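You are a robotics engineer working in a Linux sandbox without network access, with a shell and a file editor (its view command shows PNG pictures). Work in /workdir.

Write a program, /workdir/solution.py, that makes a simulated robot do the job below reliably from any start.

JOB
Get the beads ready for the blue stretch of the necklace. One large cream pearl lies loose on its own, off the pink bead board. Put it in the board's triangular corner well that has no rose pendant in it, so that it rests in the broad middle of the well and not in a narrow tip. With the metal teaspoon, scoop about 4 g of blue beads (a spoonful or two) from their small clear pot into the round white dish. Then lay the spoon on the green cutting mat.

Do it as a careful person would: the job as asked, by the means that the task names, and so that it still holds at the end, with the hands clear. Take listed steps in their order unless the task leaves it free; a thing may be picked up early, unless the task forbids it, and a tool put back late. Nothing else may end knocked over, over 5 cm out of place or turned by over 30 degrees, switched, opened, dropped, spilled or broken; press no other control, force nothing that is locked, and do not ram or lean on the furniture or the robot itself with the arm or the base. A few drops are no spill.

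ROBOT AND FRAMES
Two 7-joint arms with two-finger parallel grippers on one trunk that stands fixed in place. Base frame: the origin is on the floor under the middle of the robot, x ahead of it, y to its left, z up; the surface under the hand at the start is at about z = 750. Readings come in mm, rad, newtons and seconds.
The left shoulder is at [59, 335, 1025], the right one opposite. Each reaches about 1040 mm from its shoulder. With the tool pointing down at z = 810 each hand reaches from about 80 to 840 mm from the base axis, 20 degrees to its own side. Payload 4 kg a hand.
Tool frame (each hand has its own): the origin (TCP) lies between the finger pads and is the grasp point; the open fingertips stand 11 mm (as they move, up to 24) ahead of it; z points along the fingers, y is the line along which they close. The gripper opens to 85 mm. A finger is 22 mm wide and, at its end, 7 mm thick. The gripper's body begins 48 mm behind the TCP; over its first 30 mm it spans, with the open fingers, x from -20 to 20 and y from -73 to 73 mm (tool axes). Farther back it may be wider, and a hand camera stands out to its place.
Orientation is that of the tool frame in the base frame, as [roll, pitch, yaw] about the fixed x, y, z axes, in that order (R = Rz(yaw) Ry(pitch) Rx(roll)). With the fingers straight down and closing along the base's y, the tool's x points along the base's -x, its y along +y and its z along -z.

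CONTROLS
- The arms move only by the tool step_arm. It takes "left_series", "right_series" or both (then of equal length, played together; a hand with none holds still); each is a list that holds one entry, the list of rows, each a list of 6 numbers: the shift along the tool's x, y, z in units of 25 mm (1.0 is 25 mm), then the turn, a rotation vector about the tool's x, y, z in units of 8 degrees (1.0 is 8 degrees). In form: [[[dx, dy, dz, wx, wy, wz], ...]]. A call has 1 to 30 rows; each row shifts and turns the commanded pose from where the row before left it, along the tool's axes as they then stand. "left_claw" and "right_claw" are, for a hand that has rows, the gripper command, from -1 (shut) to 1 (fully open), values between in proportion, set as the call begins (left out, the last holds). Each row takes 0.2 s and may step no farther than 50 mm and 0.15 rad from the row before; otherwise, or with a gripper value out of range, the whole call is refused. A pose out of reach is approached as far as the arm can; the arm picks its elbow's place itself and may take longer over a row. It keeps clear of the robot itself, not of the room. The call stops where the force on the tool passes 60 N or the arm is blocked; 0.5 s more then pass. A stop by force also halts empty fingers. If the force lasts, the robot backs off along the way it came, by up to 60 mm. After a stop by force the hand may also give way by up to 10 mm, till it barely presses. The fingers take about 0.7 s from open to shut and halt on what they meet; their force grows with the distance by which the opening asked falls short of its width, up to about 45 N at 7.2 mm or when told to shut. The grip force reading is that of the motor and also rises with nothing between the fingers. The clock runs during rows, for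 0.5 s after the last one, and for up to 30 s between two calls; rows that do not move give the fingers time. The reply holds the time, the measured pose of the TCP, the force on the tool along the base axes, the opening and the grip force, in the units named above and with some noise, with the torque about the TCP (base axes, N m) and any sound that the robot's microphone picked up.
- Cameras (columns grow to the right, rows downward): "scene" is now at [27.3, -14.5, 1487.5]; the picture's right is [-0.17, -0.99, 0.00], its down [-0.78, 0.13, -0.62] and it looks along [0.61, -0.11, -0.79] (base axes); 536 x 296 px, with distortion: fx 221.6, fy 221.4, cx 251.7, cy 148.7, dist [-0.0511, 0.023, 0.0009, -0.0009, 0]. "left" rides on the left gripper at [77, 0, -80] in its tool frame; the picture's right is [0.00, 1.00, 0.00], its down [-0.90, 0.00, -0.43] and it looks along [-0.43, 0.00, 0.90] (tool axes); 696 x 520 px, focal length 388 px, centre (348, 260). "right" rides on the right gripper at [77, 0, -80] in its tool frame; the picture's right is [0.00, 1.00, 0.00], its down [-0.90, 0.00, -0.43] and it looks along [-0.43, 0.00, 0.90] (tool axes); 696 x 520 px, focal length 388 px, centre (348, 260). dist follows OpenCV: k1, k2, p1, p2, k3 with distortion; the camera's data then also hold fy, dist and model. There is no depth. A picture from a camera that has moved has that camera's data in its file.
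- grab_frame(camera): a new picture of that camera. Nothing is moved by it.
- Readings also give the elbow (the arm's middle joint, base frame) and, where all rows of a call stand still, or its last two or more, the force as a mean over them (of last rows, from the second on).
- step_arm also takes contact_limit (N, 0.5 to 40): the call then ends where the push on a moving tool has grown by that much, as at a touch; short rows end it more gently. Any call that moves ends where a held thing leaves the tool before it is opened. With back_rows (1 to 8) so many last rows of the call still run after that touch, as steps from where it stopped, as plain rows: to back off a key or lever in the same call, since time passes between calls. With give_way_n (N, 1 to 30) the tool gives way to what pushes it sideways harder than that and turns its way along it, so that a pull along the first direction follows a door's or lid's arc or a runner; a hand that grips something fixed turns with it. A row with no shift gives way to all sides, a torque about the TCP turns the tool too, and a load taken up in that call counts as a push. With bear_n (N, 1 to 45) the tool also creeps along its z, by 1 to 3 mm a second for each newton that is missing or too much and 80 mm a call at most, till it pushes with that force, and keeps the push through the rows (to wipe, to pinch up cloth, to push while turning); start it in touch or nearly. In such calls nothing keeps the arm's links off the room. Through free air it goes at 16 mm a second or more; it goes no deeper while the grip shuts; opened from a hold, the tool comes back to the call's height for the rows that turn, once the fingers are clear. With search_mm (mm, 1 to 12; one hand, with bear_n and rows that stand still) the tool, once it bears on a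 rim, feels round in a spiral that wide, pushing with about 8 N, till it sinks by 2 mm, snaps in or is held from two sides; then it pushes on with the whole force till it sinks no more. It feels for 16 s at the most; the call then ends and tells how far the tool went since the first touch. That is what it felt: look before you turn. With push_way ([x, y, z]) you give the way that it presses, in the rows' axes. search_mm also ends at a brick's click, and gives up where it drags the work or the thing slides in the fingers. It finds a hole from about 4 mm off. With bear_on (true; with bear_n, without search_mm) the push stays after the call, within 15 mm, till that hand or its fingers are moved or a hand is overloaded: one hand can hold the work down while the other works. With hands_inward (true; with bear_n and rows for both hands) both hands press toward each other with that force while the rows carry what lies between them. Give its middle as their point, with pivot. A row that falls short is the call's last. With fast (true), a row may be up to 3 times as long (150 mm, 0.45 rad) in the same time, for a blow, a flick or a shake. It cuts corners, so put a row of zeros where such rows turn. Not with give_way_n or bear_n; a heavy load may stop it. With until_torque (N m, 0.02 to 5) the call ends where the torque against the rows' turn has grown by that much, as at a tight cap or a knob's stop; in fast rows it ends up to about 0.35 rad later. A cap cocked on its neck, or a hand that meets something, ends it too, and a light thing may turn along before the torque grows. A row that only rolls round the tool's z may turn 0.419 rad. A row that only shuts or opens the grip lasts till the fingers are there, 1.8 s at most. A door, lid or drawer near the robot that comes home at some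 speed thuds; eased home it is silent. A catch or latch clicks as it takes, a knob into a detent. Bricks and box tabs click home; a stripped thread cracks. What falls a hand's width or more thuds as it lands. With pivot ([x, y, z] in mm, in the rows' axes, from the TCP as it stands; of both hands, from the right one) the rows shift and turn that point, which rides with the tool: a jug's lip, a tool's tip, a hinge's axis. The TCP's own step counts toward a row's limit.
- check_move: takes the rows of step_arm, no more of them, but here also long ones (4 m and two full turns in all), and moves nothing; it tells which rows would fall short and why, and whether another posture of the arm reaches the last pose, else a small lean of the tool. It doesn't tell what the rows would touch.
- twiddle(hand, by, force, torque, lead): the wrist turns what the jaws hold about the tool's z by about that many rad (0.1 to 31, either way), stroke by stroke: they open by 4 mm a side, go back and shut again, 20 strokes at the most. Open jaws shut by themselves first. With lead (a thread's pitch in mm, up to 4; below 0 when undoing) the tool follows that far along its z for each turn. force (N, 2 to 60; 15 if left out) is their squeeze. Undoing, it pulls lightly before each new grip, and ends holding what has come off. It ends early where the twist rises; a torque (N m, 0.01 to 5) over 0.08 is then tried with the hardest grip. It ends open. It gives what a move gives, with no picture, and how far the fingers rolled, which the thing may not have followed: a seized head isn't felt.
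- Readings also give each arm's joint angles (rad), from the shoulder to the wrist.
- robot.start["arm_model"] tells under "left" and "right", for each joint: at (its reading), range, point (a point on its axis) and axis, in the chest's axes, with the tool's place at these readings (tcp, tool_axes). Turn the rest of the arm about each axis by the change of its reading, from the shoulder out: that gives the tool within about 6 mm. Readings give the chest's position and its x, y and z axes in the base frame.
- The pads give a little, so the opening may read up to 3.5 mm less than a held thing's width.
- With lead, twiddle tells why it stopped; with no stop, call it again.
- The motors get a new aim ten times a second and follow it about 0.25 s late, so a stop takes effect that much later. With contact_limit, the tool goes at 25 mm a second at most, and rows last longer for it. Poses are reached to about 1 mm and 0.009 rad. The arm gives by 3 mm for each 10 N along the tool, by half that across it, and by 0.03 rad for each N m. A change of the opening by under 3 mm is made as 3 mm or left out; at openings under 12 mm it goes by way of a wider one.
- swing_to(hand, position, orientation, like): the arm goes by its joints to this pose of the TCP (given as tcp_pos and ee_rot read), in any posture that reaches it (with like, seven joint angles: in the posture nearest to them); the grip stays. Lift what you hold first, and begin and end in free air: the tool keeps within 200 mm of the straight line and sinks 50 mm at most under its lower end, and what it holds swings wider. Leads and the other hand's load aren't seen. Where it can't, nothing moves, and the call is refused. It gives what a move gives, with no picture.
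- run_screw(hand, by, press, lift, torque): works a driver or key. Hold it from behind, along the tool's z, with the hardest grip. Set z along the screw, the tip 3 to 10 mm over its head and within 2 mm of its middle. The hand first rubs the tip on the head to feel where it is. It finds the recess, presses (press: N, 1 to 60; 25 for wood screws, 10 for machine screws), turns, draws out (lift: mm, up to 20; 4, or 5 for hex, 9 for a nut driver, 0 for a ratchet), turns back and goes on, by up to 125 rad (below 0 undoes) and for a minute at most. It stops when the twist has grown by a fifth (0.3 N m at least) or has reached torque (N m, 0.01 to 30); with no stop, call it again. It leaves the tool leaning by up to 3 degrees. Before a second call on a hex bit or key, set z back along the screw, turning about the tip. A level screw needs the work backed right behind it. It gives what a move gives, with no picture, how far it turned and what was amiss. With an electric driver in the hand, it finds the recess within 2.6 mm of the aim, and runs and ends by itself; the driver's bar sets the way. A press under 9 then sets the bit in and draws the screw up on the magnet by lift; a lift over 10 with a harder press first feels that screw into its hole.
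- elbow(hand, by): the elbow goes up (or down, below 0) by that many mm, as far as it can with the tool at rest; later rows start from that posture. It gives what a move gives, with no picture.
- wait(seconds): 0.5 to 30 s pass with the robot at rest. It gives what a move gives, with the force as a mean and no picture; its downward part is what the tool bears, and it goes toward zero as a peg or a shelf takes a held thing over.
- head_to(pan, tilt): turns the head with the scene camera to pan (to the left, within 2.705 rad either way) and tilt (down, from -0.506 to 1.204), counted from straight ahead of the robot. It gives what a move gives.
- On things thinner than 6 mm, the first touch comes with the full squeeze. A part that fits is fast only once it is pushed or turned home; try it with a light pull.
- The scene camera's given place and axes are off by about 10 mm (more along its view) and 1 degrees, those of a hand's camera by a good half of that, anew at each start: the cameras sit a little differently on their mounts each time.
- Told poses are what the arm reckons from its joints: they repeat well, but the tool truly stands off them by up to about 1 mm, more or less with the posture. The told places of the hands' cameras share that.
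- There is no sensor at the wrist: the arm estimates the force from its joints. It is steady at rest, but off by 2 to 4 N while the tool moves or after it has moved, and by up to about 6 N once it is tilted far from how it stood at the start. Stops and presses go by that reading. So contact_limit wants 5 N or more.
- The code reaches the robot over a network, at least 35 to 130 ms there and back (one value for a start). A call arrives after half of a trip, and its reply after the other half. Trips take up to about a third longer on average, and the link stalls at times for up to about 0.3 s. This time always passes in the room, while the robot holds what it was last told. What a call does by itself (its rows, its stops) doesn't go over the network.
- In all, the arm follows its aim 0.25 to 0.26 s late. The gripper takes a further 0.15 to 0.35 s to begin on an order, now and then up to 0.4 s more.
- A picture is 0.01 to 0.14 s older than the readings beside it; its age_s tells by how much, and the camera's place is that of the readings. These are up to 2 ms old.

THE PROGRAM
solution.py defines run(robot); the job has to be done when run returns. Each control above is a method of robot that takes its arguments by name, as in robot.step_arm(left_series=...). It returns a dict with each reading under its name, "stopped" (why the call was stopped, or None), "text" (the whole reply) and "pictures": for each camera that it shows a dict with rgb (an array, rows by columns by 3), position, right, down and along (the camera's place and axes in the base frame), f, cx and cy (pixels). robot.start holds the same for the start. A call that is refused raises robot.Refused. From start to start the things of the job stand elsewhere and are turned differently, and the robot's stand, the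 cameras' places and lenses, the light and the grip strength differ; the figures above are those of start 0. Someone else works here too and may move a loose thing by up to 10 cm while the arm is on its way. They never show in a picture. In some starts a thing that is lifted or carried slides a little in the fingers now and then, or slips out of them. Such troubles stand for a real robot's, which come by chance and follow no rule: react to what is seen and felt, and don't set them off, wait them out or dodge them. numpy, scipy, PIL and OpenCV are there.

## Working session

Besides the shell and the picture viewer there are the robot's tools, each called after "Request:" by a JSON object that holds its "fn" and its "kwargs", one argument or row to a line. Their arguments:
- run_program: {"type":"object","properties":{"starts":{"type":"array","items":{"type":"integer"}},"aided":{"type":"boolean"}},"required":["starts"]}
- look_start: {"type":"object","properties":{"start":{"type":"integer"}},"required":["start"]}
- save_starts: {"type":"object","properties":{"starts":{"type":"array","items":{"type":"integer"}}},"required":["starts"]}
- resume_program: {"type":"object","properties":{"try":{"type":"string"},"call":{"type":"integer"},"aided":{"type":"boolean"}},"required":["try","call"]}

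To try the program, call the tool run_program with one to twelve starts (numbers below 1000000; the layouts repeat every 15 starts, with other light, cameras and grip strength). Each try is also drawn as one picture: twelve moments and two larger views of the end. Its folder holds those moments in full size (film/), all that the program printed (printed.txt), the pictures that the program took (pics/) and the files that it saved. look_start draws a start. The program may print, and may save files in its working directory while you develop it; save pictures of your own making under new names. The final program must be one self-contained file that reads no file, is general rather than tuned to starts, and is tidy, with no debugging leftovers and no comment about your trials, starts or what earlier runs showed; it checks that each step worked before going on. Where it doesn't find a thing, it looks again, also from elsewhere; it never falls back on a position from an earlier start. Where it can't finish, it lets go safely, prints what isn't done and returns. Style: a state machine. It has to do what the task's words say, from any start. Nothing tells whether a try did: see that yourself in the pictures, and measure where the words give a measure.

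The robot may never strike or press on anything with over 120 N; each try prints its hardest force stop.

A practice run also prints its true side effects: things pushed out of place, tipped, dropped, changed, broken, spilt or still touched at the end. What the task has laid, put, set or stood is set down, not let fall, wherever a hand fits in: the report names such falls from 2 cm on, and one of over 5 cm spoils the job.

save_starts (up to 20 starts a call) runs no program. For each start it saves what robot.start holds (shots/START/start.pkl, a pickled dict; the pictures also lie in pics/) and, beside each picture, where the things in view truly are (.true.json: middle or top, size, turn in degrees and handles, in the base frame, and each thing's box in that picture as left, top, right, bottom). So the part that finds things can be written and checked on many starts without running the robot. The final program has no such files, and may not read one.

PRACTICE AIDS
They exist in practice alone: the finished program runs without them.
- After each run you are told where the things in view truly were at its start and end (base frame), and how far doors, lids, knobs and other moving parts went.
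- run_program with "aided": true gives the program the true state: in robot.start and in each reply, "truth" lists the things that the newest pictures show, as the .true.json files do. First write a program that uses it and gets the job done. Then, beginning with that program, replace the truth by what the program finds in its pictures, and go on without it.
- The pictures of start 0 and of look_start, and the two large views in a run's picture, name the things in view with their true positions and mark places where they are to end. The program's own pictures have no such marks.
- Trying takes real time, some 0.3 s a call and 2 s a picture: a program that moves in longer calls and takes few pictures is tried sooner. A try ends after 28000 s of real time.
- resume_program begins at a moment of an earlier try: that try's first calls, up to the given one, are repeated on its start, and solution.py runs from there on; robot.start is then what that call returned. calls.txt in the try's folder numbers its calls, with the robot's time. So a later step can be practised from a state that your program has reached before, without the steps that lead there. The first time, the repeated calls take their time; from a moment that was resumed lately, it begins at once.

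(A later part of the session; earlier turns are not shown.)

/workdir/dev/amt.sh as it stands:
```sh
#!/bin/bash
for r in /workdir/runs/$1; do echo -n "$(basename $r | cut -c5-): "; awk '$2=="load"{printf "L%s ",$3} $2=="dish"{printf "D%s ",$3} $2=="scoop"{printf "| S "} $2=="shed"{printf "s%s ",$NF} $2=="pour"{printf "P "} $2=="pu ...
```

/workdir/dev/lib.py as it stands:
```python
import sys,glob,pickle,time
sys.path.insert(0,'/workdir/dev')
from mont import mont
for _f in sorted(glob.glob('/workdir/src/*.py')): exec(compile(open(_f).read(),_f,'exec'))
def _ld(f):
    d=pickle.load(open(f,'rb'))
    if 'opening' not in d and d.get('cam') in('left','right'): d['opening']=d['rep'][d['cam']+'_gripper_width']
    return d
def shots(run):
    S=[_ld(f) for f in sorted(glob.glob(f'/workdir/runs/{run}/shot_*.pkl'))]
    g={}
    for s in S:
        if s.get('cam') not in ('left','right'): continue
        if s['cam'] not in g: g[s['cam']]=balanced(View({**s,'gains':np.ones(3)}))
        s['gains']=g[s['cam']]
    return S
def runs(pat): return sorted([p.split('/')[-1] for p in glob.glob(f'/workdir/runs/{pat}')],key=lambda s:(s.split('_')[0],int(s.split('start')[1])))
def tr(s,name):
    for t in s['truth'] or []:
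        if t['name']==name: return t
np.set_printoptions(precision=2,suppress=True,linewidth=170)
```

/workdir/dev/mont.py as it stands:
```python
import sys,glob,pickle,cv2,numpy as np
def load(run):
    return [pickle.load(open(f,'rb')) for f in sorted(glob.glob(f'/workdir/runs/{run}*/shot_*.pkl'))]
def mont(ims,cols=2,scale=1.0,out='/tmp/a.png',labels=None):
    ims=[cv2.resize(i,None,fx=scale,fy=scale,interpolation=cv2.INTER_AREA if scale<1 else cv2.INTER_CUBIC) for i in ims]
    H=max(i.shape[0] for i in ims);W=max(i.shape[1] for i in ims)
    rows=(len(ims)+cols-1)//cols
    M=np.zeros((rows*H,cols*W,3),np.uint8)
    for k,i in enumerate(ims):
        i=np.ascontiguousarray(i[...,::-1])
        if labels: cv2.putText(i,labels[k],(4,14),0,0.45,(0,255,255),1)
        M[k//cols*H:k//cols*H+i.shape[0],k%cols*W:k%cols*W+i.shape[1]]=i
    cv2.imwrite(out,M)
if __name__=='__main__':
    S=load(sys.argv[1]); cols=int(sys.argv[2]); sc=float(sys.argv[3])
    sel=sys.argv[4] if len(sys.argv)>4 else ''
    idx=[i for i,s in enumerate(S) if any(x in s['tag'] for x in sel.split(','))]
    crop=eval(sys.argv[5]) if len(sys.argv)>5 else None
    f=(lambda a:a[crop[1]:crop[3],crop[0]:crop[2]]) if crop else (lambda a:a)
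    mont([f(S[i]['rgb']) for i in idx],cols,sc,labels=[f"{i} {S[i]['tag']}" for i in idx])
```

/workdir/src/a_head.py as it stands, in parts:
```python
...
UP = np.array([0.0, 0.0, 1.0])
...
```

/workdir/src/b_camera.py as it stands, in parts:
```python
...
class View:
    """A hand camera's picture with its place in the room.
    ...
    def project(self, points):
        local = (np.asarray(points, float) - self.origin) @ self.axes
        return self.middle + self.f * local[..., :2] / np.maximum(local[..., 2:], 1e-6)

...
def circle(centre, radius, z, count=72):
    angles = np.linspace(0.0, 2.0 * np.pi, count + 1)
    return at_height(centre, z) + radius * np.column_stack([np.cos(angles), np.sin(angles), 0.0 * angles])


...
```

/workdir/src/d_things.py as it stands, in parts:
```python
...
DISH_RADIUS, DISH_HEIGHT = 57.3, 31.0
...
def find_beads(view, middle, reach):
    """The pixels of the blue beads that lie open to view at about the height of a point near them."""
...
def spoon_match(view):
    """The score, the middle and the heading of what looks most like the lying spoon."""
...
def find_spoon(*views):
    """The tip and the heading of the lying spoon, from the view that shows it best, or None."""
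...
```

Request:
{"fn": "run_program", "kwargs": {
  "starts": [30,31,32,33,34,35,36,37,38,39,40,41],
  "aided": true
}}

```text
start 30: the program ran to its end; ended at 288 s after 179 calls; force stops 0; side effects: none; picture: runs/025_start30/film.png
truly, at the start (base frame, mm): 8 mm cream pearl bead middle [600.0, -210.0, 754.0], turned -90.0 degrees; bead board corner well top [744.0, -142.0, 755.0], turned -90.0 degrees; teaspoon middle [517.0, 340.0, 757.0], turned 59.0 degrees; pot of blue beads middle [591.0, -285.0, 780.0], turned 110.0 degrees; sorting dish middle [424.0, 78.0, 766.0], turned -162.0 degrees; cutting mat middle [868.0, -50.0, 751.0], turned -90.0 degrees; rose pendant middle [730.0, 15.0, 769.0], turned -90.0 degrees; beading line spool middle [821.0, 166.0, 773.0], turned -90.0 degrees; 4 mm silver ring lid middle [869.0, 123.0, 767.0], turned to -0.0 degrees (shut 0.0, open 105.0); 4 mm gold ring lid middle [869.0, 91.0, 767.0], turned to -0.0 degrees (shut 0.0, open 105.0); 5 mm silver ring lid middle [890.0, 124.0, 767.0], turned to -0.0 degrees (shut 0.0, open 105.0); 5 mm gold ring lid middle [890.0, 90.0, 767.0], turned to -0.0 degrees (shut 0.0, open 105.0); 6 mm silver ring lid middle [909.0, 124.0, 767.0], turned to -0.0 degrees (shut 0.0, open 105.0); 6 mm gold ring lid middle [910.0, 90.0, 767.0], turned to -0.0 degrees (shut 0.0, open 105.0)
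truly, at the end (base frame, mm): bead board corner well top [742.0, -141.0, 755.0], turned -90.0 degrees; teaspoon middle [730.0, 161.0, 760.0], turned 45.0 degrees; pot of blue beads middle [592.0, -283.0, 780.0], turned 107.0 degrees; sorting dish middle [424.0, 78.0, 766.0], turned -162.0 degrees; cutting mat middle [868.0, -50.0, 751.0], turned -90.0 degrees
truly, parts that move: 4 mm silver ring lid turns from 0 (shut) to 105 (open) degrees: -0 at the start, -0 to -0 on the way, -0 at the end; 4 mm gold ring lid turns from 0 (shut) to 105 (open) degrees: -0 at the start, -0 to -0 on the way, -0 at the end; 5 mm silver ring lid turns from 0 (shut) to 105 (open) degrees: -0 at the start, -0 to -0 on the way, -0 at the end; 5 mm gold ring lid turns from 0 (shut) to 105 (open) degrees: -0 at the start, -0 to -0 on the way, -0 at the end; 6 mm silver ring lid turns from 0 (shut) to 105 (open) degrees: -0 at the start, -0 to -0 on the way, -0 at the end; 6 mm gold ring lid turns from 0 (shut) to 105 (open) degrees: -0 at the start, -0 to -0 on the way, -0 at the end; 7 mm silver ring lid turns from 0 (shut) to 105 (open) degrees: -0 at the start, -0 to -0 on the way, -0 at the end; beading line end turns from 0 (shut) to 150 (open) degrees: 0 at the start, 0 to 0 on the way, 0 at the end
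take_spoon: stopped in row 6 (right hand): the held thing left the tool; the commanded pose is now the measured one
The job is done; the dish holds 19 beads, about 4.4 g.

start 31: the program ran to its end; ended at 284 s after 176 calls; force stops 0; side effects: none; picture: runs/025_start31/film.png
truly, at the start (base frame, mm): 8 mm cream pearl bead middle [600.0, -160.0, 754.0], turned -90.0 degrees; bead board corner well top [744.0, -92.0, 755.0], turned -90.0 degrees; teaspoon middle [519.0, 431.0, 757.0], turned 120.0 degrees; pot of blue beads middle [423.0, 91.0, 780.0], turned -178.0 degrees; sorting dish middle [564.0, 126.0, 766.0], turned -16.0 degrees; cutting mat middle [868.0, 0.0, 751.0], turned -90.0 degrees; microfibre cloth middle [758.0, 533.0, 753.0], its own corners [[653.0, 631.0, 754.0], [658.0, 434.0, 753.0], [856.0, 438.0, 753.0], [852.0, 635.0, 754.0]], 100% lying open; rose pendant middle [730.0, 65.0, 769.0], turned -90.0 degrees; pliers middle [728.0, -438.0, 758.0], turned -20.0 degrees; beading line spool middle [821.0, 216.0, 773.0], turned -90.0 degrees
truly, at the end (base frame, mm): bead board corner well top [745.0, -93.0, 755.0], turned -89.0 degrees; teaspoon middle [731.0, 195.0, 760.0], turned -45.0 degrees; pot of blue beads middle [425.0, 93.0, 780.0], turned -179.0 degrees; sorting dish middle [564.0, 126.0, 766.0], turned -16.0 degrees; cutting mat middle [868.0, 0.0, 751.0], turned -90.0 degrees
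truly, parts that move: 4 mm silver ring lid turns from 0 (shut) to 105 (open) degrees: -0 at the start, -0 to -0 on the way, -0 at the end; 4 mm gold ring lid turns from 0 (shut) to 105 (open) degrees: -0 at the start, -0 to -0 on the way, -0 at the end; 5 mm silver ring lid turns from 0 (shut) to 105 (open) degrees: -0 at the start, -0 to -0 on the way, -0 at the end; 5 mm gold ring lid turns from 0 (shut) to 105 (open) degrees: -0 at the start, -0 to -0 on the way, -0 at the end; 6 mm silver ring lid turns from 0 (shut) to 105 (open) degrees: -0 at the start, -0 to -0 on the way, -0 at the end; 6 mm gold ring lid turns from 0 (shut) to 105 (open) degrees: -0 at the start, -0 to -0 on the way, -0 at the end; 7 mm silver ring lid turns from 0 (shut) to 105 (open) degrees: -0 at the start, -0 to -0 on the way, -0 at the end; beading line end turns from 0 (shut) to 150 (open) degrees: 0 at the start, 0 to 0 on the way, 0 at the end
take_spoon: stopped in row 7 (left hand): the held thing left the tool; the commanded pose is now the measured one
take_spoon: stopped in row 6 (left hand): the held thing left the tool; the commanded pose is now the measured one
take_spoon: stopped in row 7 (left hand): the held thing left the tool; the commanded pose is now the measured one
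The job is done; the dish holds 19 beads, about 4.4 g.

start 32: the program ran to its end; ended at 274 s after 169 calls; force stops 0; side effects: none; picture: runs/025_start32/film.png
truly, at the start (base frame, mm): 8 mm cream pearl bead middle [500.0, -160.0, 754.0], turned -90.0 degrees; bead board corner well top [644.0, -92.0, 755.0], turned -90.0 degrees; teaspoon middle [481.0, 440.0, 757.0], turned 57.0 degrees; pot of blue beads middle [470.0, 74.0, 780.0], turned 87.0 degrees; sorting dish middle [345.0, 124.0, 766.0], turned -16.0 degrees; cutting mat middle [768.0, 0.0, 751.0], turned -90.0 degrees; beading line spool middle [721.0, 216.0, 773.0], turned -90.0 degrees; rose pendant middle [630.0, 65.0, 769.0], turned -90.0 degrees; 4 mm silver ring lid middle [769.0, 173.0, 767.0], turned to -0.0 degrees (shut 0.0, open 105.0); microfibre cloth middle [658.0, 533.0, 753.0], its own corners [[553.0, 631.0, 754.0], [558.0, 434.0, 753.0], [756.0, 438.0, 753.0], [752.0, 635.0, 754.0]], 100% lying open; bangle stand middle [799.0, 318.0, 808.0], turned -90.0 degrees; 4 mm gold ring lid middle [769.0, 141.0, 767.0], turned to -0.0 degrees (shut 0.0, open 105.0); gold eye pin middle [716.0, -6.0, 756.0], turned -90.0 degrees; 5 mm silver ring lid middle [790.0, 174.0, 767.0], turned to -0.0 degrees (shut 0.0, open 105.0); 5 mm gold ring lid middle [790.0, 140.0, 767.0], turned to -0.0 degrees (shut 0.0, open 105.0); 6 mm silver ring lid middle [809.0, 174.0, 767.0], turned to -0.0 degrees (shut 0.0, open 105.0)
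truly, at the end (base frame, mm): bead board corner well top [644.0, -93.0, 755.0], turned -90.0 degrees; teaspoon middle [644.0, 225.0, 760.0], turned 45.0 degrees; pot of blue beads middle [468.0, 70.0, 780.0], turned 95.0 degrees; sorting dish middle [345.0, 124.0, 766.0], turned -16.0 degrees; cutting mat middle [768.0, 0.0, 751.0], turned -90.0 degrees; gift box lid middle [600.0, 820.0, 758.0], turned -94.0 degrees; gift box middle [640.0, 700.0, 764.0], turned -84.0 degrees
truly, parts that move: 4 mm silver ring lid turns from 0 (shut) to 105 (open) degrees: -0 at the start, -0 to -0 on the way, -0 at the end; 4 mm gold ring lid turns from 0 (shut) to 105 (open) degrees: -0 at the start, -0 to -0 on the way, -0 at the end; 5 mm silver ring lid turns from 0 (shut) to 105 (open) degrees: -0 at the start, -0 to -0 on the way, -0 at the end; 5 mm gold ring lid turns from 0 (shut) to 105 (open) degrees: -0 at the start, -0 to -0 on the way, -0 at the end; 6 mm silver ring lid turns from 0 (shut) to 105 (open) degrees: -0 at the start, -0 to -0 on the way, -0 at the end; 6 mm gold ring lid turns from 0 (shut) to 105 (open) degrees: -0 at the start, -0 to -0 on the way, -0 at the end; 7 mm silver ring lid turns from 0 (shut) to 105 (open) degrees: -0 at the start, -0 to -0 on the way, -0 at the end; beading line end turns from 0 (shut) to 150 (open) degrees: 0 at the start, 0 to 0 on the way, 0 at the end
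The job is done; the dish holds 18 beads, about 4.1 g.

start 33: the program ran to its end; ended at 239 s after 143 calls; force stops 0; side effects: none; picture: runs/025_start33/film.png
truly, at the start (base frame, mm): 8 mm cream pearl bead middle [550.0, -260.0, 754.0], turned -90.0 degrees; bead board corner well top [694.0, -192.0, 755.0], turned -90.0 degrees; teaspoon middle [360.0, 374.0, 757.0], turned 113.0 degrees; pot of blue beads middle [415.0, -191.0, 780.0], turned -101.0 degrees; sorting dish middle [509.0, -13.0, 766.0], turned 46.0 degrees; cutting mat middle [818.0, -100.0, 751.0], turned -90.0 degrees; pliers middle [678.0, -537.0, 758.0], turned -20.0 degrees; 8 mm purple pearl bead middle [800.0, -384.0, 758.0], turned -86.0 degrees; 8 mm purple pearl bead middle [804.0, -399.0, 758.0], turned -43.0 degrees; 8 mm purple pearl bead middle [806.0, -407.0, 758.0], turned -139.0 degrees; gold lobster clasp middle [721.0, -124.0, 766.0], turned -76.0 degrees; 10 mm pink pearl bead middle [837.0, -353.0, 759.0], turned -88.0 degrees; 10 mm pink pearl bead middle [842.0, -338.0, 759.0], turned -43.0 degrees; 10 mm green pearl bead middle [844.0, -400.0, 759.0], turned -63.0 degrees; 10 mm pink pearl bead middle [848.0, -353.0, 759.0], turned 36.0 degrees; bead organiser lid middle [860.0, -367.0, 777.0], turned to -0.0 degrees (shut 0.0, open 110.0)
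truly, at the end (base frame, mm): bead board corner well top [692.0, -191.0, 755.0], turned -90.0 degrees; teaspoon middle [712.0, -294.0, 760.0], turned 15.0 degrees; pot of blue beads middle [415.0, -190.0, 780.0], turned -102.0 degrees; sorting dish middle [509.0, -13.0, 766.0], turned 46.0 degrees; cutting mat middle [818.0, -100.0, 751.0], turned -90.0 degrees
truly, parts that move: bead organiser lid turns from 0 (shut) to 110 (open) degrees: -0 at the start, -0 to -0 on the way, -0 at the end; 4 mm silver ring lid turns from 0 (shut) to 105 (open) degrees: -0 at the start, -0 to -0 on the way, -0 at the end; 4 mm gold ring lid turns from 0 (shut) to 105 (open) degrees: -0 at the start, -0 to -0 on the way, -0 at the end; 5 mm silver ring lid turns from 0 (shut) to 105 (open) degrees: -0 at the start, -0 to -0 on the way, -0 at the end; 5 mm gold ring lid turns from 0 (shut) to 105 (open) degrees: -0 at the start, -0 to -0 on the way, -0 at the end; 6 mm silver ring lid turns from 0 (shut) to 105 (open) degrees: -0 at the start, -0 to -0 on the way, -0 at the end; 6 mm gold ring lid turns from 0 (shut) to 105 (open) degrees: -0 at the start, -0 to -0 on the way, -0 at the end; 7 mm silver ring lid turns from 0 (shut) to 105 (open) degrees: -0 at the start, -0 to -0 on the way, -0 at the end
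The job is done; the dish holds 17 beads, about 3.9 g.

start 34: the program ran to its end; ended at 292 s after 181 calls; force stops 0; side effects: none; picture: runs/025_start34/film.png
truly, at the start (base frame, mm): 8 mm cream pearl bead middle [600.0, -210.0, 754.0], turned -90.0 degrees; bead board corner well top [744.0, -142.0, 755.0], turned -90.0 degrees; teaspoon middle [497.0, 356.0, 757.0], turned -52.0 degrees; pot of blue beads middle [531.0, -141.0, 780.0], turned -44.0 degrees; sorting dish middle [418.0, 71.0, 766.0], turned 177.0 degrees; cutting mat middle [868.0, -50.0, 751.0], turned -90.0 degrees; rose pendant middle [730.0, 16.0, 769.0], turned -90.0 degrees; beading line spool middle [821.0, 166.0, 773.0], turned -90.0 degrees; cream pearl bead middle [743.0, -59.0, 766.0], turned 0.0 degrees; 4 mm silver ring lid middle [869.0, 123.0, 767.0], turned to -0.0 degrees (shut 0.0, open 105.0); gold lobster clasp middle [771.0, -74.0, 766.0], turned -76.0 degrees; 4 mm gold ring lid middle [869.0, 91.0, 767.0], turned to -0.0 degrees (shut 0.0, open 105.0); 5 mm silver ring lid middle [889.0, 124.0, 767.0], turned to -0.0 degrees (shut 0.0, open 105.0)
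truly, at the end (base frame, mm): bead board corner well top [742.0, -141.0, 755.0], turned -90.0 degrees; teaspoon middle [746.0, -260.0, 760.0], turned 30.0 degrees; pot of blue beads middle [535.0, -154.0, 780.0], turned -52.0 degrees; sorting dish middle [418.0, 71.0, 766.0], turned 177.0 degrees; cutting mat middle [868.0, -50.0, 751.0], turned -90.0 degrees
truly, parts that move: 4 mm silver ring lid turns from 0 (shut) to 105 (open) degrees: -0 at the start, -0 to -0 on the way, -0 at the end; 4 mm gold ring lid turns from 0 (shut) to 105 (open) degrees: -0 at the start, -0 to -0 on the way, -0 at the end; 5 mm silver ring lid turns from 0 (shut) to 105 (open) degrees: -0 at the start, -0 to -0 on the way, -0 at the end; 5 mm gold ring lid turns from 0 (shut) to 105 (open) degrees: -0 at the start, -0 to -0 on the way, -0 at the end; 6 mm silver ring lid turns from 0 (shut) to 105 (open) degrees: -0 at the start, -0 to -0 on the way, -0 at the end; 6 mm gold ring lid turns from 0 (shut) to 105 (open) degrees: -0 at the start, -0 to -0 on the way, -0 at the end; 7 mm silver ring lid turns from 0 (shut) to 105 (open) degrees: -0 at the start, -0 to -0 on the way, -0 at the end; beading line end turns from 0 (shut) to 150 (open) degrees: 0 at the start, 0 to 0 on the way, 0 at the end
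The job is done; the dish holds 18 beads, about 4.1 g.

start 35: the program ran to its end; ended at 209 s after 134 calls; force stops 0; side effects: none; picture: runs/025_start35/film.png
truly, at the start (base frame, mm): 8 mm cream pearl bead middle [550.0, -210.0, 754.0], turned -90.0 degrees; bead board corner well top [694.0, -142.0, 755.0], turned -90.0 degrees; teaspoon middle [406.0, 266.0, 757.0], turned -143.0 degrees; pot of blue beads middle [392.0, -174.0, 780.0], turned -34.0 degrees; sorting dish middle [398.0, -21.0, 766.0], turned -89.0 degrees; cutting mat middle [818.0, -50.0, 751.0], turned -90.0 degrees; rose pendant middle [680.0, 16.0, 769.0], turned -90.0 degrees; beading line spool middle [771.0, 166.0, 773.0], turned -90.0 degrees; 4 mm silver ring lid middle [819.0, 123.0, 767.0], turned to -0.0 degrees (shut 0.0, open 105.0); 4 mm gold ring lid middle [819.0, 91.0, 767.0], turned to -0.0 degrees (shut 0.0, open 105.0); gold lobster clasp middle [721.0, -74.0, 766.0], turned -76.0 degrees; 5 mm silver ring lid middle [839.0, 124.0, 767.0], turned to -0.0 degrees (shut 0.0, open 105.0); 5 mm gold ring lid middle [840.0, 90.0, 767.0], turned to -0.0 degrees (shut 0.0, open 105.0); 6 mm silver ring lid middle [859.0, 124.0, 767.0], turned to -0.0 degrees (shut 0.0, open 105.0); bangle stand middle [849.0, 268.0, 808.0], turned -90.0 degrees; 6 mm gold ring lid middle [860.0, 90.0, 767.0], turned to -0.0 degrees (shut 0.0, open 105.0)
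truly, at the end (base frame, mm): 8 mm cream pearl bead middle [693.0, -144.0, 759.0], turned -89.0 degrees; bead board corner well top [695.0, -143.0, 755.0], turned -89.0 degrees; teaspoon middle [681.0, 145.0, 760.0], turned -45.0 degrees; pot of blue beads middle [393.0, -175.0, 780.0], turned -30.0 degrees; sorting dish middle [398.0, -21.0, 766.0], turned -89.0 degrees; cutting mat middle [818.0, -50.0, 751.0], turned -90.0 degrees
truly, parts that move: 4 mm silver ring lid turns from 0 (shut) to 105 (open) degrees: -0 at the start, -0 to -0 on the way, -0 at the end; 4 mm gold ring lid turns from 0 (shut) to 105 (open) degrees: -0 at the start, -0 to -0 on the way, -0 at the end; 5 mm silver ring lid turns from 0 (shut) to 105 (open) degrees: -0 at the start, -0 to -0 on the way, -0 at the end; 5 mm gold ring lid turns from 0 (shut) to 105 (open) degrees: -0 at the start, -0 to -0 on the way, -0 at the end; 6 mm silver ring lid turns from 0 (shut) to 105 (open) degrees: -0 at the start, -0 to -0 on the way, -0 at the end; 6 mm gold ring lid turns from 0 (shut) to 105 (open) degrees: -0 at the start, -0 to -0 on the way, -0 at the end; 7 mm silver ring lid turns from 0 (shut) to 105 (open) degrees: -0 at the start, -0 to -0 on the way, -0 at the end; beading line end turns from 0 (shut) to 150 (open) degrees: 0 at the start, 0 to 0 on the way, 0 at the end
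The job is done; the dish holds 19 beads, about 4.4 g.

start 36: the program ran to its end; ended at 194 s after 127 calls; force stops 0; side effects: none; picture: runs/025_start36/film.png
truly, at the start (base frame, mm): 8 mm cream pearl bead middle [550.0, -210.0, 754.0], turned -90.0 degrees; bead board corner well top [694.0, -142.0, 755.0], turned -90.0 degrees; teaspoon middle [490.0, 416.0, 757.0], turned -94.0 degrees; pot of blue beads middle [354.0, -178.0, 780.0], turned -50.0 degrees; sorting dish middle [439.0, 195.0, 766.0], turned 10.0 degrees; cutting mat middle [818.0, -50.0, 751.0], turned -90.0 degrees; cream pearl bead middle [702.0, -97.0, 766.0], turned -87.0 degrees; blue pearl bead middle [700.0, -92.0, 766.0], turned -74.0 degrees; gold lobster clasp middle [721.0, -74.0, 766.0], turned -76.0 degrees; rose pendant middle [680.0, 16.0, 769.0], turned -90.0 degrees; gold eye pin middle [763.0, -62.0, 756.0], turned 84.0 degrees; pliers middle [678.0, -487.0, 758.0], turned -20.0 degrees; 8 mm purple pearl bead middle [804.0, -349.0, 758.0], turned -43.0 degrees; 8 mm purple pearl bead middle [806.0, -357.0, 758.0], turned -139.0 degrees; bead design board middle [816.0, -57.0, 759.0], turned -90.0 degrees; 10 mm pink pearl bead middle [842.0, -288.0, 759.0], turned -43.0 degrees
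truly, at the end (base frame, mm): 8 mm cream pearl bead middle [693.0, -142.0, 759.0], turned -90.0 degrees; bead board corner well top [694.0, -142.0, 755.0], turned -90.0 degrees; teaspoon middle [682.0, 143.0, 760.0], turned -46.0 degrees; pot of blue beads middle [354.0, -179.0, 780.0], turned -48.0 degrees; sorting dish middle [439.0, 195.0, 766.0], turned 10.0 degrees; cutting mat middle [818.0, -50.0, 751.0], turned -90.0 degrees
truly, parts that move: 4 mm silver ring lid turns from 0 (shut) to 105 (open) degrees: -0 at the start, -0 to -0 on the way, -0 at the end; 4 mm gold ring lid turns from 0 (shut) to 105 (open) degrees: -0 at the start, -0 to -0 on the way, -0 at the end; 5 mm silver ring lid turns from 0 (shut) to 105 (open) degrees: -0 at the start, -0 to -0 on the way, -0 at the end; 5 mm gold ring lid turns from 0 (shut) to 105 (open) degrees: -0 at the start, -0 to -0 on the way, -0 at the end; 6 mm silver ring lid turns from 0 (shut) to 105 (open) degrees: -0 at the start, -0 to -0 on the way, -0 at the end; 6 mm gold ring lid turns from 0 (shut) to 105 (open) degrees: -0 at the start, -0 to -0 on the way, -0 at the end; 7 mm silver ring lid turns from 0 (shut) to 105 (open) degrees: -0 at the start, -0 to -0 on the way, -0 at the end; beading line end turns from 0 (shut) to 150 (open) degrees: 0 at the start, 0 to 0 on the way, 0 at the end
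take_spoon: the spoon is not where it was seen
The job is done; the dish holds 16 beads, about 3.7 g.

start 37: the program ran to its end; ended at 192 s after 135 calls; force stops 0; side effects: none; picture: runs/025_start37/film.png
truly, at the start (base frame, mm): 8 mm cream pearl bead middle [550.0, -210.0, 754.0], turned -90.0 degrees; bead board corner well top [694.0, -142.0, 755.0], turned -90.0 degrees; teaspoon middle [430.0, 320.0, 757.0], turned -70.0 degrees; pot of blue beads middle [530.0, -11.0, 780.0], turned 13.0 degrees; sorting dish middle [381.0, 49.0, 766.0], turned 9.0 degrees; cutting mat middle [818.0, -50.0, 751.0], turned -90.0 degrees; rose pendant middle [680.0, 15.0, 769.0], turned -90.0 degrees; beading line spool middle [771.0, 166.0, 773.0], turned -90.0 degrees
truly, at the end (base frame, mm): bead board corner well top [694.0, -143.0, 755.0], turned -89.0 degrees; teaspoon middle [430.0, 320.0, 757.0], turned -70.0 degrees; pot of blue beads middle [530.0, -11.0, 780.0], turned 13.0 degrees; sorting dish middle [381.0, 49.0, 766.0], turned 9.0 degrees; cutting mat middle [818.0, -50.0, 751.0], turned -90.0 degrees
truly, parts that move: 4 mm silver ring lid turns from 0 (shut) to 105 (open) degrees: -0 at the start, -0 to -0 on the way, -0 at the end; 4 mm gold ring lid turns from 0 (shut) to 105 (open) degrees: -0 at the start, -0 to -0 on the way, -0 at the end; 5 mm silver ring lid turns from 0 (shut) to 105 (open) degrees: -0 at the start, -0 to -0 on the way, -0 at the end; 5 mm gold ring lid turns from 0 (shut) to 105 (open) degrees: -0 at the start, -0 to -0 on the way, -0 at the end; 6 mm silver ring lid turns from 0 (shut) to 105 (open) degrees: -0 at the start, -0 to -0 on the way, -0 at the end; 6 mm gold ring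 lid turns from 0 (shut) to 105 (open) degrees: -0 at the start, -0 to -0 on the way, -0 at the end; 7 mm silver ring lid turns from 0 (shut) to 105 (open) degrees: -0 at the start, -0 to -0 on the way, -0 at the end
plan_spoon: there is no free place from which to take the spoon
plan_spoon: there is no free place from which to take the spoon
plan_spoon: there is no free place from which to take the spoon
plan_spoon: there is no free place from which to take the spoon
plan_spoon: there is no free place from which to take the spoon
plan_spoon: there is no free place from which to take the spoon
plan_spoon: there is no free place from which to take the spoon
plan_spoon: there is no free place from which to take the spoon
plan_spoon: there is no free place from which to take the spoon
shift_spoon: the left hand cannot get there
shift_spoon: the left hand cannot get there
shift_spoon: the left hand cannot get there
shift_spoon: the left hand cannot get there
shift_spoon: the left hand cannot get there
shift_spoon: the left hand cannot get there
shift_spoon: the left hand cannot get there
shift_spoon: the left hand cannot get there
shift_spoon: the left hand cannot get there
Not done: the dish is not seen to hold about 4 g of beads; the spoon is not seen to lie on the mat.

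start 38: the program ran to its end; ended at 213 s after 132 calls; force stops 0; side effects: none; picture: runs/025_start38/film.png
truly, at the start (base frame, mm): 8 mm cream pearl bead middle [500.0, -260.0, 754.0], turned -90.0 degrees; bead board corner well top [644.0, -192.0, 755.0], turned -90.0 degrees; teaspoon middle [436.0, 312.0, 757.0], turned 2.0 degrees; pot of blue beads middle [444.0, -18.0, 780.0], turned -110.0 degrees; sorting dish middle [328.0, 134.0, 766.0], turned 172.0 degrees; cutting mat middle [768.0, -100.0, 751.0], turned -90.0 degrees; cream pearl bead middle [644.0, -98.0, 766.0], turned -162.0 degrees; cream pearl bead middle [644.0, -92.0, 766.0], turned -69.0 degrees; blue pearl bead middle [645.0, -86.0, 766.0], turned -120.0 degrees; cream pearl bead middle [647.0, -81.0, 766.0], turned -74.0 degrees; cream pearl bead middle [649.0, -76.0, 766.0], turned -77.0 degrees; blue pearl bead middle [651.0, -70.0, 766.0], turned -75.0 degrees; cream pearl bead middle [653.0, -65.0, 766.0], turned -32.0 degrees; cream pearl bead middle [672.0, -86.0, 766.0], turned -89.0 degrees; rose pendant middle [630.0, -34.0, 769.0], turned -90.0 degrees; cream pearl bead middle [656.0, -60.0, 766.0], turned -89.0 degrees
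truly, at the end (base frame, mm): bead board corner well top [644.0, -192.0, 755.0], turned -90.0 degrees; teaspoon middle [629.0, 126.0, 760.0], turned 45.0 degrees; pot of blue beads middle [444.0, -18.0, 780.0], turned -111.0 degrees; sorting dish middle [328.0, 134.0, 766.0], turned 173.0 degrees; cutting mat middle [768.0, -100.0, 751.0], turned -90.0 degrees; gift box lid middle [600.0, 720.0, 758.0], turned -94.0 degrees; pliers middle [628.0, -537.0, 758.0], turned -20.0 degrees
truly, parts that move: 4 mm silver ring lid turns from 0 (shut) to 105 (open) degrees: -0 at the start, -0 to -0 on the way, -0 at the end; 4 mm gold ring lid turns from 0 (shut) to 105 (open) degrees: -0 at the start, -0 to -0 on the way, -0 at the end; 5 mm silver ring lid turns from 0 (shut) to 105 (open) degrees: -0 at the start, -0 to -0 on the way, -0 at the end; 5 mm gold ring lid turns from 0 (shut) to 105 (open) degrees: -0 at the start, -0 to -0 on the way, -0 at the end; 6 mm silver ring lid turns from 0 (shut) to 105 (open) degrees: -0 at the start, -0 to -0 on the way, -0 at the end; 6 mm gold ring lid turns from 0 (shut) to 105 (open) degrees: -0 at the start, -0 to -0 on the way, -0 at the end; beading line end turns from 0 (shut) to 150 (open) degrees: 0 at the start, 0 to 0 on the way, 0 at the end; bead organiser lid turns from 0 (shut) to 110 (open) degrees: -0 at the start, -0 to -0 on the way, -0 at the end
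The job is done; the dish holds 17 beads, about 3.9 g.

start 39: the program ran to its end; ended at 385 s after 236 calls; force stops 0; side effects: none; picture: runs/025_start39/film.png
truly, at the start (base frame, mm): 8 mm cream pearl bead middle [500.0, -260.0, 754.0], turned -90.0 degrees; bead board corner well top [644.0, -192.0, 755.0], turned -90.0 degrees; teaspoon middle [328.0, 354.0, 757.0], turned -144.0 degrees; pot of blue beads middle [342.0, -87.0, 780.0], turned 19.0 degrees; sorting dish middle [394.0, 48.0, 766.0], turned -169.0 degrees; cutting mat middle [768.0, -100.0, 751.0], turned -90.0 degrees; rose pendant middle [630.0, -35.0, 769.0], turned -90.0 degrees; gold eye pin middle [716.0, -106.0, 756.0], turned -90.0 degrees; 8 mm purple pearl bead middle [750.0, -384.0, 758.0], turned -86.0 degrees; 8 mm purple pearl bead middle [754.0, -399.0, 758.0], turned -43.0 degrees; bead design board middle [766.0, -107.0, 759.0], turned -90.0 degrees; beading line spool middle [721.0, 116.0, 773.0], turned -90.0 degrees; pliers middle [628.0, -538.0, 758.0], turned -20.0 degrees; 10 mm pink pearl bead middle [787.0, -353.0, 759.0], turned -88.0 degrees; 10 mm pink pearl bead middle [792.0, -338.0, 759.0], turned -43.0 degrees; 10 mm pink pearl bead middle [799.0, -330.0, 759.0], turned -167.0 degrees
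truly, at the end (base frame, mm): 8 mm cream pearl bead middle [643.0, -194.0, 759.0], turned -90.0 degrees; bead board corner well top [644.0, -194.0, 755.0], turned -89.0 degrees; teaspoon middle [632.0, 95.0, 760.0], turned -45.0 degrees; pot of blue beads middle [345.0, -85.0, 780.0], turned 15.0 degrees; sorting dish middle [394.0, 48.0, 766.0], turned -169.0 degrees; cutting mat middle [768.0, -100.0, 751.0], turned -90.0 degrees; gift box lid middle [600.0, 720.0, 758.0], turned -94.0 degrees; pliers middle [628.0, -538.0, 758.0], turned -20.0 degrees
truly, parts that move: 4 mm silver ring lid turns from 0 (shut) to 105 (open) degrees: -0 at the start, -0 to -0 on the way, -0 at the end; 4 mm gold ring lid turns from 0 (shut) to 105 (open) degrees: -0 at the start, -0 to -0 on the way, -0 at the end; 5 mm silver ring lid turns from 0 (shut) to 105 (open) degrees: -0 at the start, -0 to -0 on the way, -0 at the end; 5 mm gold ring lid turns from 0 (shut) to 105 (open) degrees: -0 at the start, -0 to -0 on the way, -0 at the end; 6 mm silver ring lid turns from 0 (shut) to 105 (open) degrees: -0 at the start, -0 to -0 on the way, -0 at the end; 6 mm gold ring lid turns from 0 (shut) to 105 (open) degrees: -0 at the start, -0 to -0 on the way, -0 at the end; 7 mm silver ring lid turns from 0 (shut) to 105 (open) degrees: -0 at the start, -0 to -0 on the way, -0 at the end; beading line end turns from 0 (shut) to 150 (open) degrees: 0 at the start, 0 to 0 on the way, 0 at the end
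take_spoon: the spoon is not where it was seen
The job is done; the dish holds 18 beads, about 4.1 g.

start 40: the program ran to its end; ended at 223 s after 142 calls; force stops 0; side effects: none; picture: runs/025_start40/film.png
truly, at the start (base frame, mm): 8 mm cream pearl bead middle [600.0, -160.0, 754.0], turned -90.0 degrees; bead board corner well top [744.0, -92.0, 755.0], turned -90.0 degrees; teaspoon middle [429.0, 60.0, 757.0], turned -100.0 degrees; pot of blue beads middle [432.0, -181.0, 780.0], turned 105.0 degrees; sorting dish middle [566.0, 56.0, 766.0], turned -173.0 degrees; cutting mat middle [868.0, 0.0, 751.0], turned -90.0 degrees; rose pendant middle [730.0, 65.0, 769.0], turned -90.0 degrees; pliers middle [728.0, -438.0, 758.0], turned -20.0 degrees
truly, at the end (base frame, mm): 8 mm cream pearl bead middle [744.0, -95.0, 759.0], turned -90.0 degrees; bead board corner well top [745.0, -94.0, 755.0], turned -89.0 degrees; teaspoon middle [731.0, 194.0, 760.0], turned -45.0 degrees; pot of blue beads middle [432.0, -185.0, 780.0], turned 113.0 degrees; sorting dish middle [566.0, 56.0, 766.0], turned -173.0 degrees; cutting mat middle [868.0, 0.0, 751.0], turned -90.0 degrees
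truly, parts that move: 4 mm silver ring lid turns from 0 (shut) to 105 (open) degrees: -0 at the start, -0 to -0 on the way, -0 at the end; 4 mm gold ring lid turns from 0 (shut) to 105 (open) degrees: -0 at the start, -0 to -0 on the way, -0 at the end; 5 mm silver ring lid turns from 0 (shut) to 105 (open) degrees: -0 at the start, -0 to -0 on the way, -0 at the end; 5 mm gold ring lid turns from 0 (shut) to 105 (open) degrees: -0 at the start, -0 to -0 on the way, -0 at the end; 6 mm silver ring lid turns from 0 (shut) to 105 (open) degrees: -0 at the start, -0 to -0 on the way, -0 at the end; 6 mm gold ring lid turns from 0 (shut) to 105 (open) degrees: -0 at the start, -0 to -0 on the way, -0 at the end; 7 mm silver ring lid turns from 0 (shut) to 105 (open) degrees: -0 at the start, -0 to -0 on the way, -0 at the end; beading line end turns from 0 (shut) to 150 (open) degrees: 0 at the start, 0 to 0 on the way, 0 at the end
The job is done; the dish holds 17 beads, about 3.9 g.

start 41: the program ran to its end; ended at 292 s after 177 calls; force stops 0; side effects: none; picture: runs/025_start41/film.png
truly, at the start (base frame, mm): 8 mm cream pearl bead middle [550.0, -160.0, 754.0], turned -90.0 degrees; bead board corner well top [694.0, -92.0, 755.0], turned -90.0 degrees; teaspoon middle [518.0, 366.0, 757.0], turned -17.0 degrees; pot of blue beads middle [470.0, 87.0, 780.0], turned -147.0 degrees; sorting dish middle [501.0, 220.0, 766.0], turned -29.0 degrees; cutting mat middle [818.0, 0.0, 751.0], turned -90.0 degrees; rose pendant middle [680.0, 65.0, 769.0], turned -90.0 degrees; gold head pin middle [772.0, -4.0, 756.0], turned -86.0 degrees; 8 mm purple pearl bead middle [800.0, -284.0, 758.0], turned -86.0 degrees; bead design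 board middle [816.0, -7.0, 759.0], turned -90.0 degrees; 8 mm purple pearl bead middle [804.0, -299.0, 758.0], turned -43.0 degrees; beading line spool middle [771.0, 216.0, 773.0], turned -90.0 degrees; 8 mm purple pearl bead middle [806.0, -307.0, 758.0], turned -139.0 degrees; pliers middle [678.0, -438.0, 758.0], turned -20.0 degrees; 10 mm pink pearl bead middle [837.0, -253.0, 759.0], turned -88.0 degrees; 10 mm pink pearl bead middle [842.0, -238.0, 759.0], turned -43.0 degrees
truly, at the end (base frame, mm): bead board corner well top [694.0, -93.0, 755.0], turned -89.0 degrees; teaspoon middle [679.0, 195.0, 760.0], turned -45.0 degrees; pot of blue beads middle [470.0, 88.0, 780.0], turned -145.0 degrees; sorting dish middle [501.0, 220.0, 766.0], turned -29.0 degrees; cutting mat middle [818.0, 0.0, 751.0], turned -90.0 degrees
truly, parts that move: 4 mm silver ring lid turns from 0 (shut) to 105 (open) degrees: -0 at the start, -0 to -0 on the way, -0 at the end; 4 mm gold ring lid turns from 0 (shut) to 105 (open) degrees: -0 at the start, -0 to -0 on the way, -0 at the end; 5 mm silver ring lid turns from 0 (shut) to 105 (open) degrees: -0 at the start, -0 to -0 on the way, -0 at the end; 5 mm gold ring lid turns from 0 (shut) to 105 (open) degrees: -0 at the start, -0 to -0 on the way, -0 at the end; 6 mm silver ring lid turns from 0 (shut) to 105 (open) degrees: -0 at the start, -0 to -0 on the way, -0 at the end; 6 mm gold ring lid turns from 0 (shut) to 105 (open) degrees: -0 at the start, -0 to -0 on the way, -0 at the end; 7 mm silver ring lid turns from 0 (shut) to 105 (open) degrees: -0 at the start, -0 to -0 on the way, -0 at the end; beading line end turns from 0 (shut) to 150 (open) degrees: 0 at the start, 0 to 0 on the way, 0 at the end
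shift_spoon: the fingers missed
The job is done; the dish holds 18 beads, about 4.1 g.
```

```bash
cd /workdir; dev/amt.sh '025*' 260; python3 - <<'EOF'
exec(open('/workdir/dev/lib.py').read())
S=shots('025_start37')
print(len(S),S[-1]['state'])
ims=[]
for s in S[:2]:
    v=View(s,[x for x in S if x['cam']==s['cam']][-1]['mount']); m=spoon_match(v); print(s['cam'],s['gains'],m, find_spoon(v))
    im=s['rgb'].copy(); cv2.circle(im,tuple(int(x) for x in v.project(m[1])),20,(255,0,0),2); ims.append(im)
mont(ims,2,1.0)
EOF
```

```text
start30: T ~6.6 | S L9 ~6.2 L0 P D8 D8 PB ~0.0 ! T T L0 | S L7 ~7.0 L0 P D18 D19  end 288.1
start31: sw sw ~0.0 ! T ~0.0 ! T ~0.0 ! T T | S L15 L0 P D17 D19  end 284.4
start32: ~10.8 T | S L10 ~7.3 L0 P D12 D12 | S L12 s39.0 L9 s41.5 L3 ~6.6 L0 P D15 D15 | S L13 s43.0 L4 L0 P D18 D18  end 274.1
start33: T | S L15 L0 P D13 D15 | S L13 s43.0 L6 s45.5 L2 L0 P D15 D17  end 239.1
start34: SH T ~7.1 ~6.8 | S L6 L0 P D5 D5 ~6.5 PB T L0 | S L12 L0 P D18 D17 ~7.1  end 291.7
start35: T | S L9 L0 P D8 D8 | S L10 L0 P D19 D18  end 208.8
start36: ! T T ~7.0 | S | S L15 ~6.6 L0 P D16 D15 ~6.2  end 193.7
start37: ! ! ! ! ! ! ! ! ! ! SH ! SH ! SH ! SH ! SH ! SH ! SH ! SH ! SH  end 191.4
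start38: SH T | S L16 L0 P D17 D17  end 213.2
start39: ! T T ~2.7 PB T T ~7.1 | S L9 L0 P D11 D11 | S L9 s37.5 L4 L0 P D15 D15 ~6.7 | S | S L12 s43.0 L7 s45.5 L6 s48.0 L0 | S L10 s43.0 L10 s45.5 L3 L0 P D18 D18  end 385.1
start40: sw T | S L13 L0 P D12 D12 | S L10 s39.0 L6 L0 P ~7.2 D17 D17 ~6.8  end 222.7
start41: ! SH SH sw T | S L13 L0 P D14 D15 | S L15 s43.0 L3 L0 P D17 D18  end 292.4
17 {'pot': array([534.88, -16.73, 750.  ]), 'dish': array([381.5 ,  48.46, 750.  ]), 'spoon': (array([969.11, -80.33, 758.5 ]), 268.3797792750438), 'pearl': None, 'board': array([654.6 , -59.4 ,   0.28]), 'mat': (np.float64(594.8731915341098), np.float64(-357.75387671846875), np.float64(254.12426015458544)), 'beads': 0}
left [1.03 1.   1.01] (np.float32(0.55425423), array([430.71, 315.24, 760.  ]), np.float64(292.0)) (array([454.59, 253.29, 758.5 ]), 290.5792391694292)
right [1.05 1.   1.  ] (np.float32(0.5746777), array([966.88, -10.31, 760.  ]), np.float64(272.0)) (array([969.11, -80.33, 758.5 ]), 268.3797792750438)
```

View /tmp/a.png

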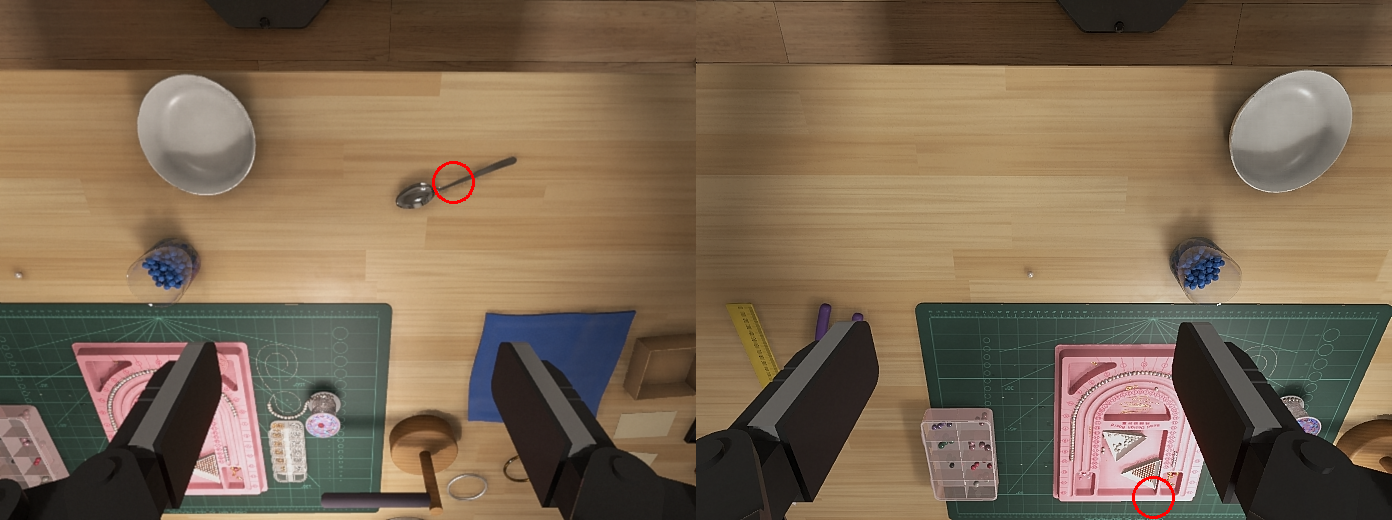

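```bash
cd /workdir && cat dev/dishes.py; python3 - <<'EOF'
exec(open('/workdir/dev/lib.py').read())
ims=[];lab=[]
for r in ['025_start30','025_start31','025_start33','025_start35','025_start34','025_start36']:
  S=shots(r); W=[(i,s) for i,s in enumerate(S) if s['tag']=='weigh'][-2:]
  for i,s in W:
    v=View(s,s['mount']); d=s['state']['dish']; P=find_beads(v,d+8*UP,DISH_RADIUS-8)
    c=P.mean(axis=0).astype(int); x0,y0=max(0,c[0]-55),max(0,c[1]-55)
    im=cv2.resize(np.clip(s['rgb'][y0:y0+110,x0:x0+110]*1.3,0,255).astype(np.uint8),None,fx=3,fy=3,interpolation=cv2.INTER_CUBIC)
    for p in P: cv2.circle(im,(int((p[0]-x0+.5)*3),int((p[1]-y0+.5)*3)),2,(255,255,0),-1)
    ims.append(im); lab.append(f'{r[-2:]}:{i} n{len(P)}')
mont(ims,4,1.0,labels=lab)
EOF
```

```text
exec(open('/workdir/dev/lib.py').read())
for r in runs(sys.argv[1]):
  o=[]
  for i,s in enumerate(shots(r)):
    t=tr(s,'sorting dish')
    if s['tag'] in sys.argv[2].split(',') and t and s['by']!='calibrate_camera':
        v=View(s,s['mount']); c=at_height(t['centre'],TABLE+20)
        P=np.concatenate([circle(c,q,TABLE+20,24) for q in (35.,45.)]); seen=v.shows(P)
        if seen.mean()<0.6: continue
        O=circle(c,80.,TABLE,24); so=v.shows(O)
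        f=find_dish(v)
        m=lambda k,P,seen: np.median(v.sample(v.tints[k],P)[seen])
        o.append('%d:%s in(%.1f %.2f %.2f) out(%.1f %.2f %.2f)'%(i,'NONE' if f is None else '%.0f'%gap(f,c),m(0,P,seen),m(1,P,seen),m(2,P,seen),m(0,O,so),m(1,O,so),m(2,O,so)))
  print(r,len(o),'fail',sum('NONE' in x for x in o),' | '.join(([x for x in o if 'NONE' in x][:1]+[x for x in o if 'NONE' not in x])[:2]))
```

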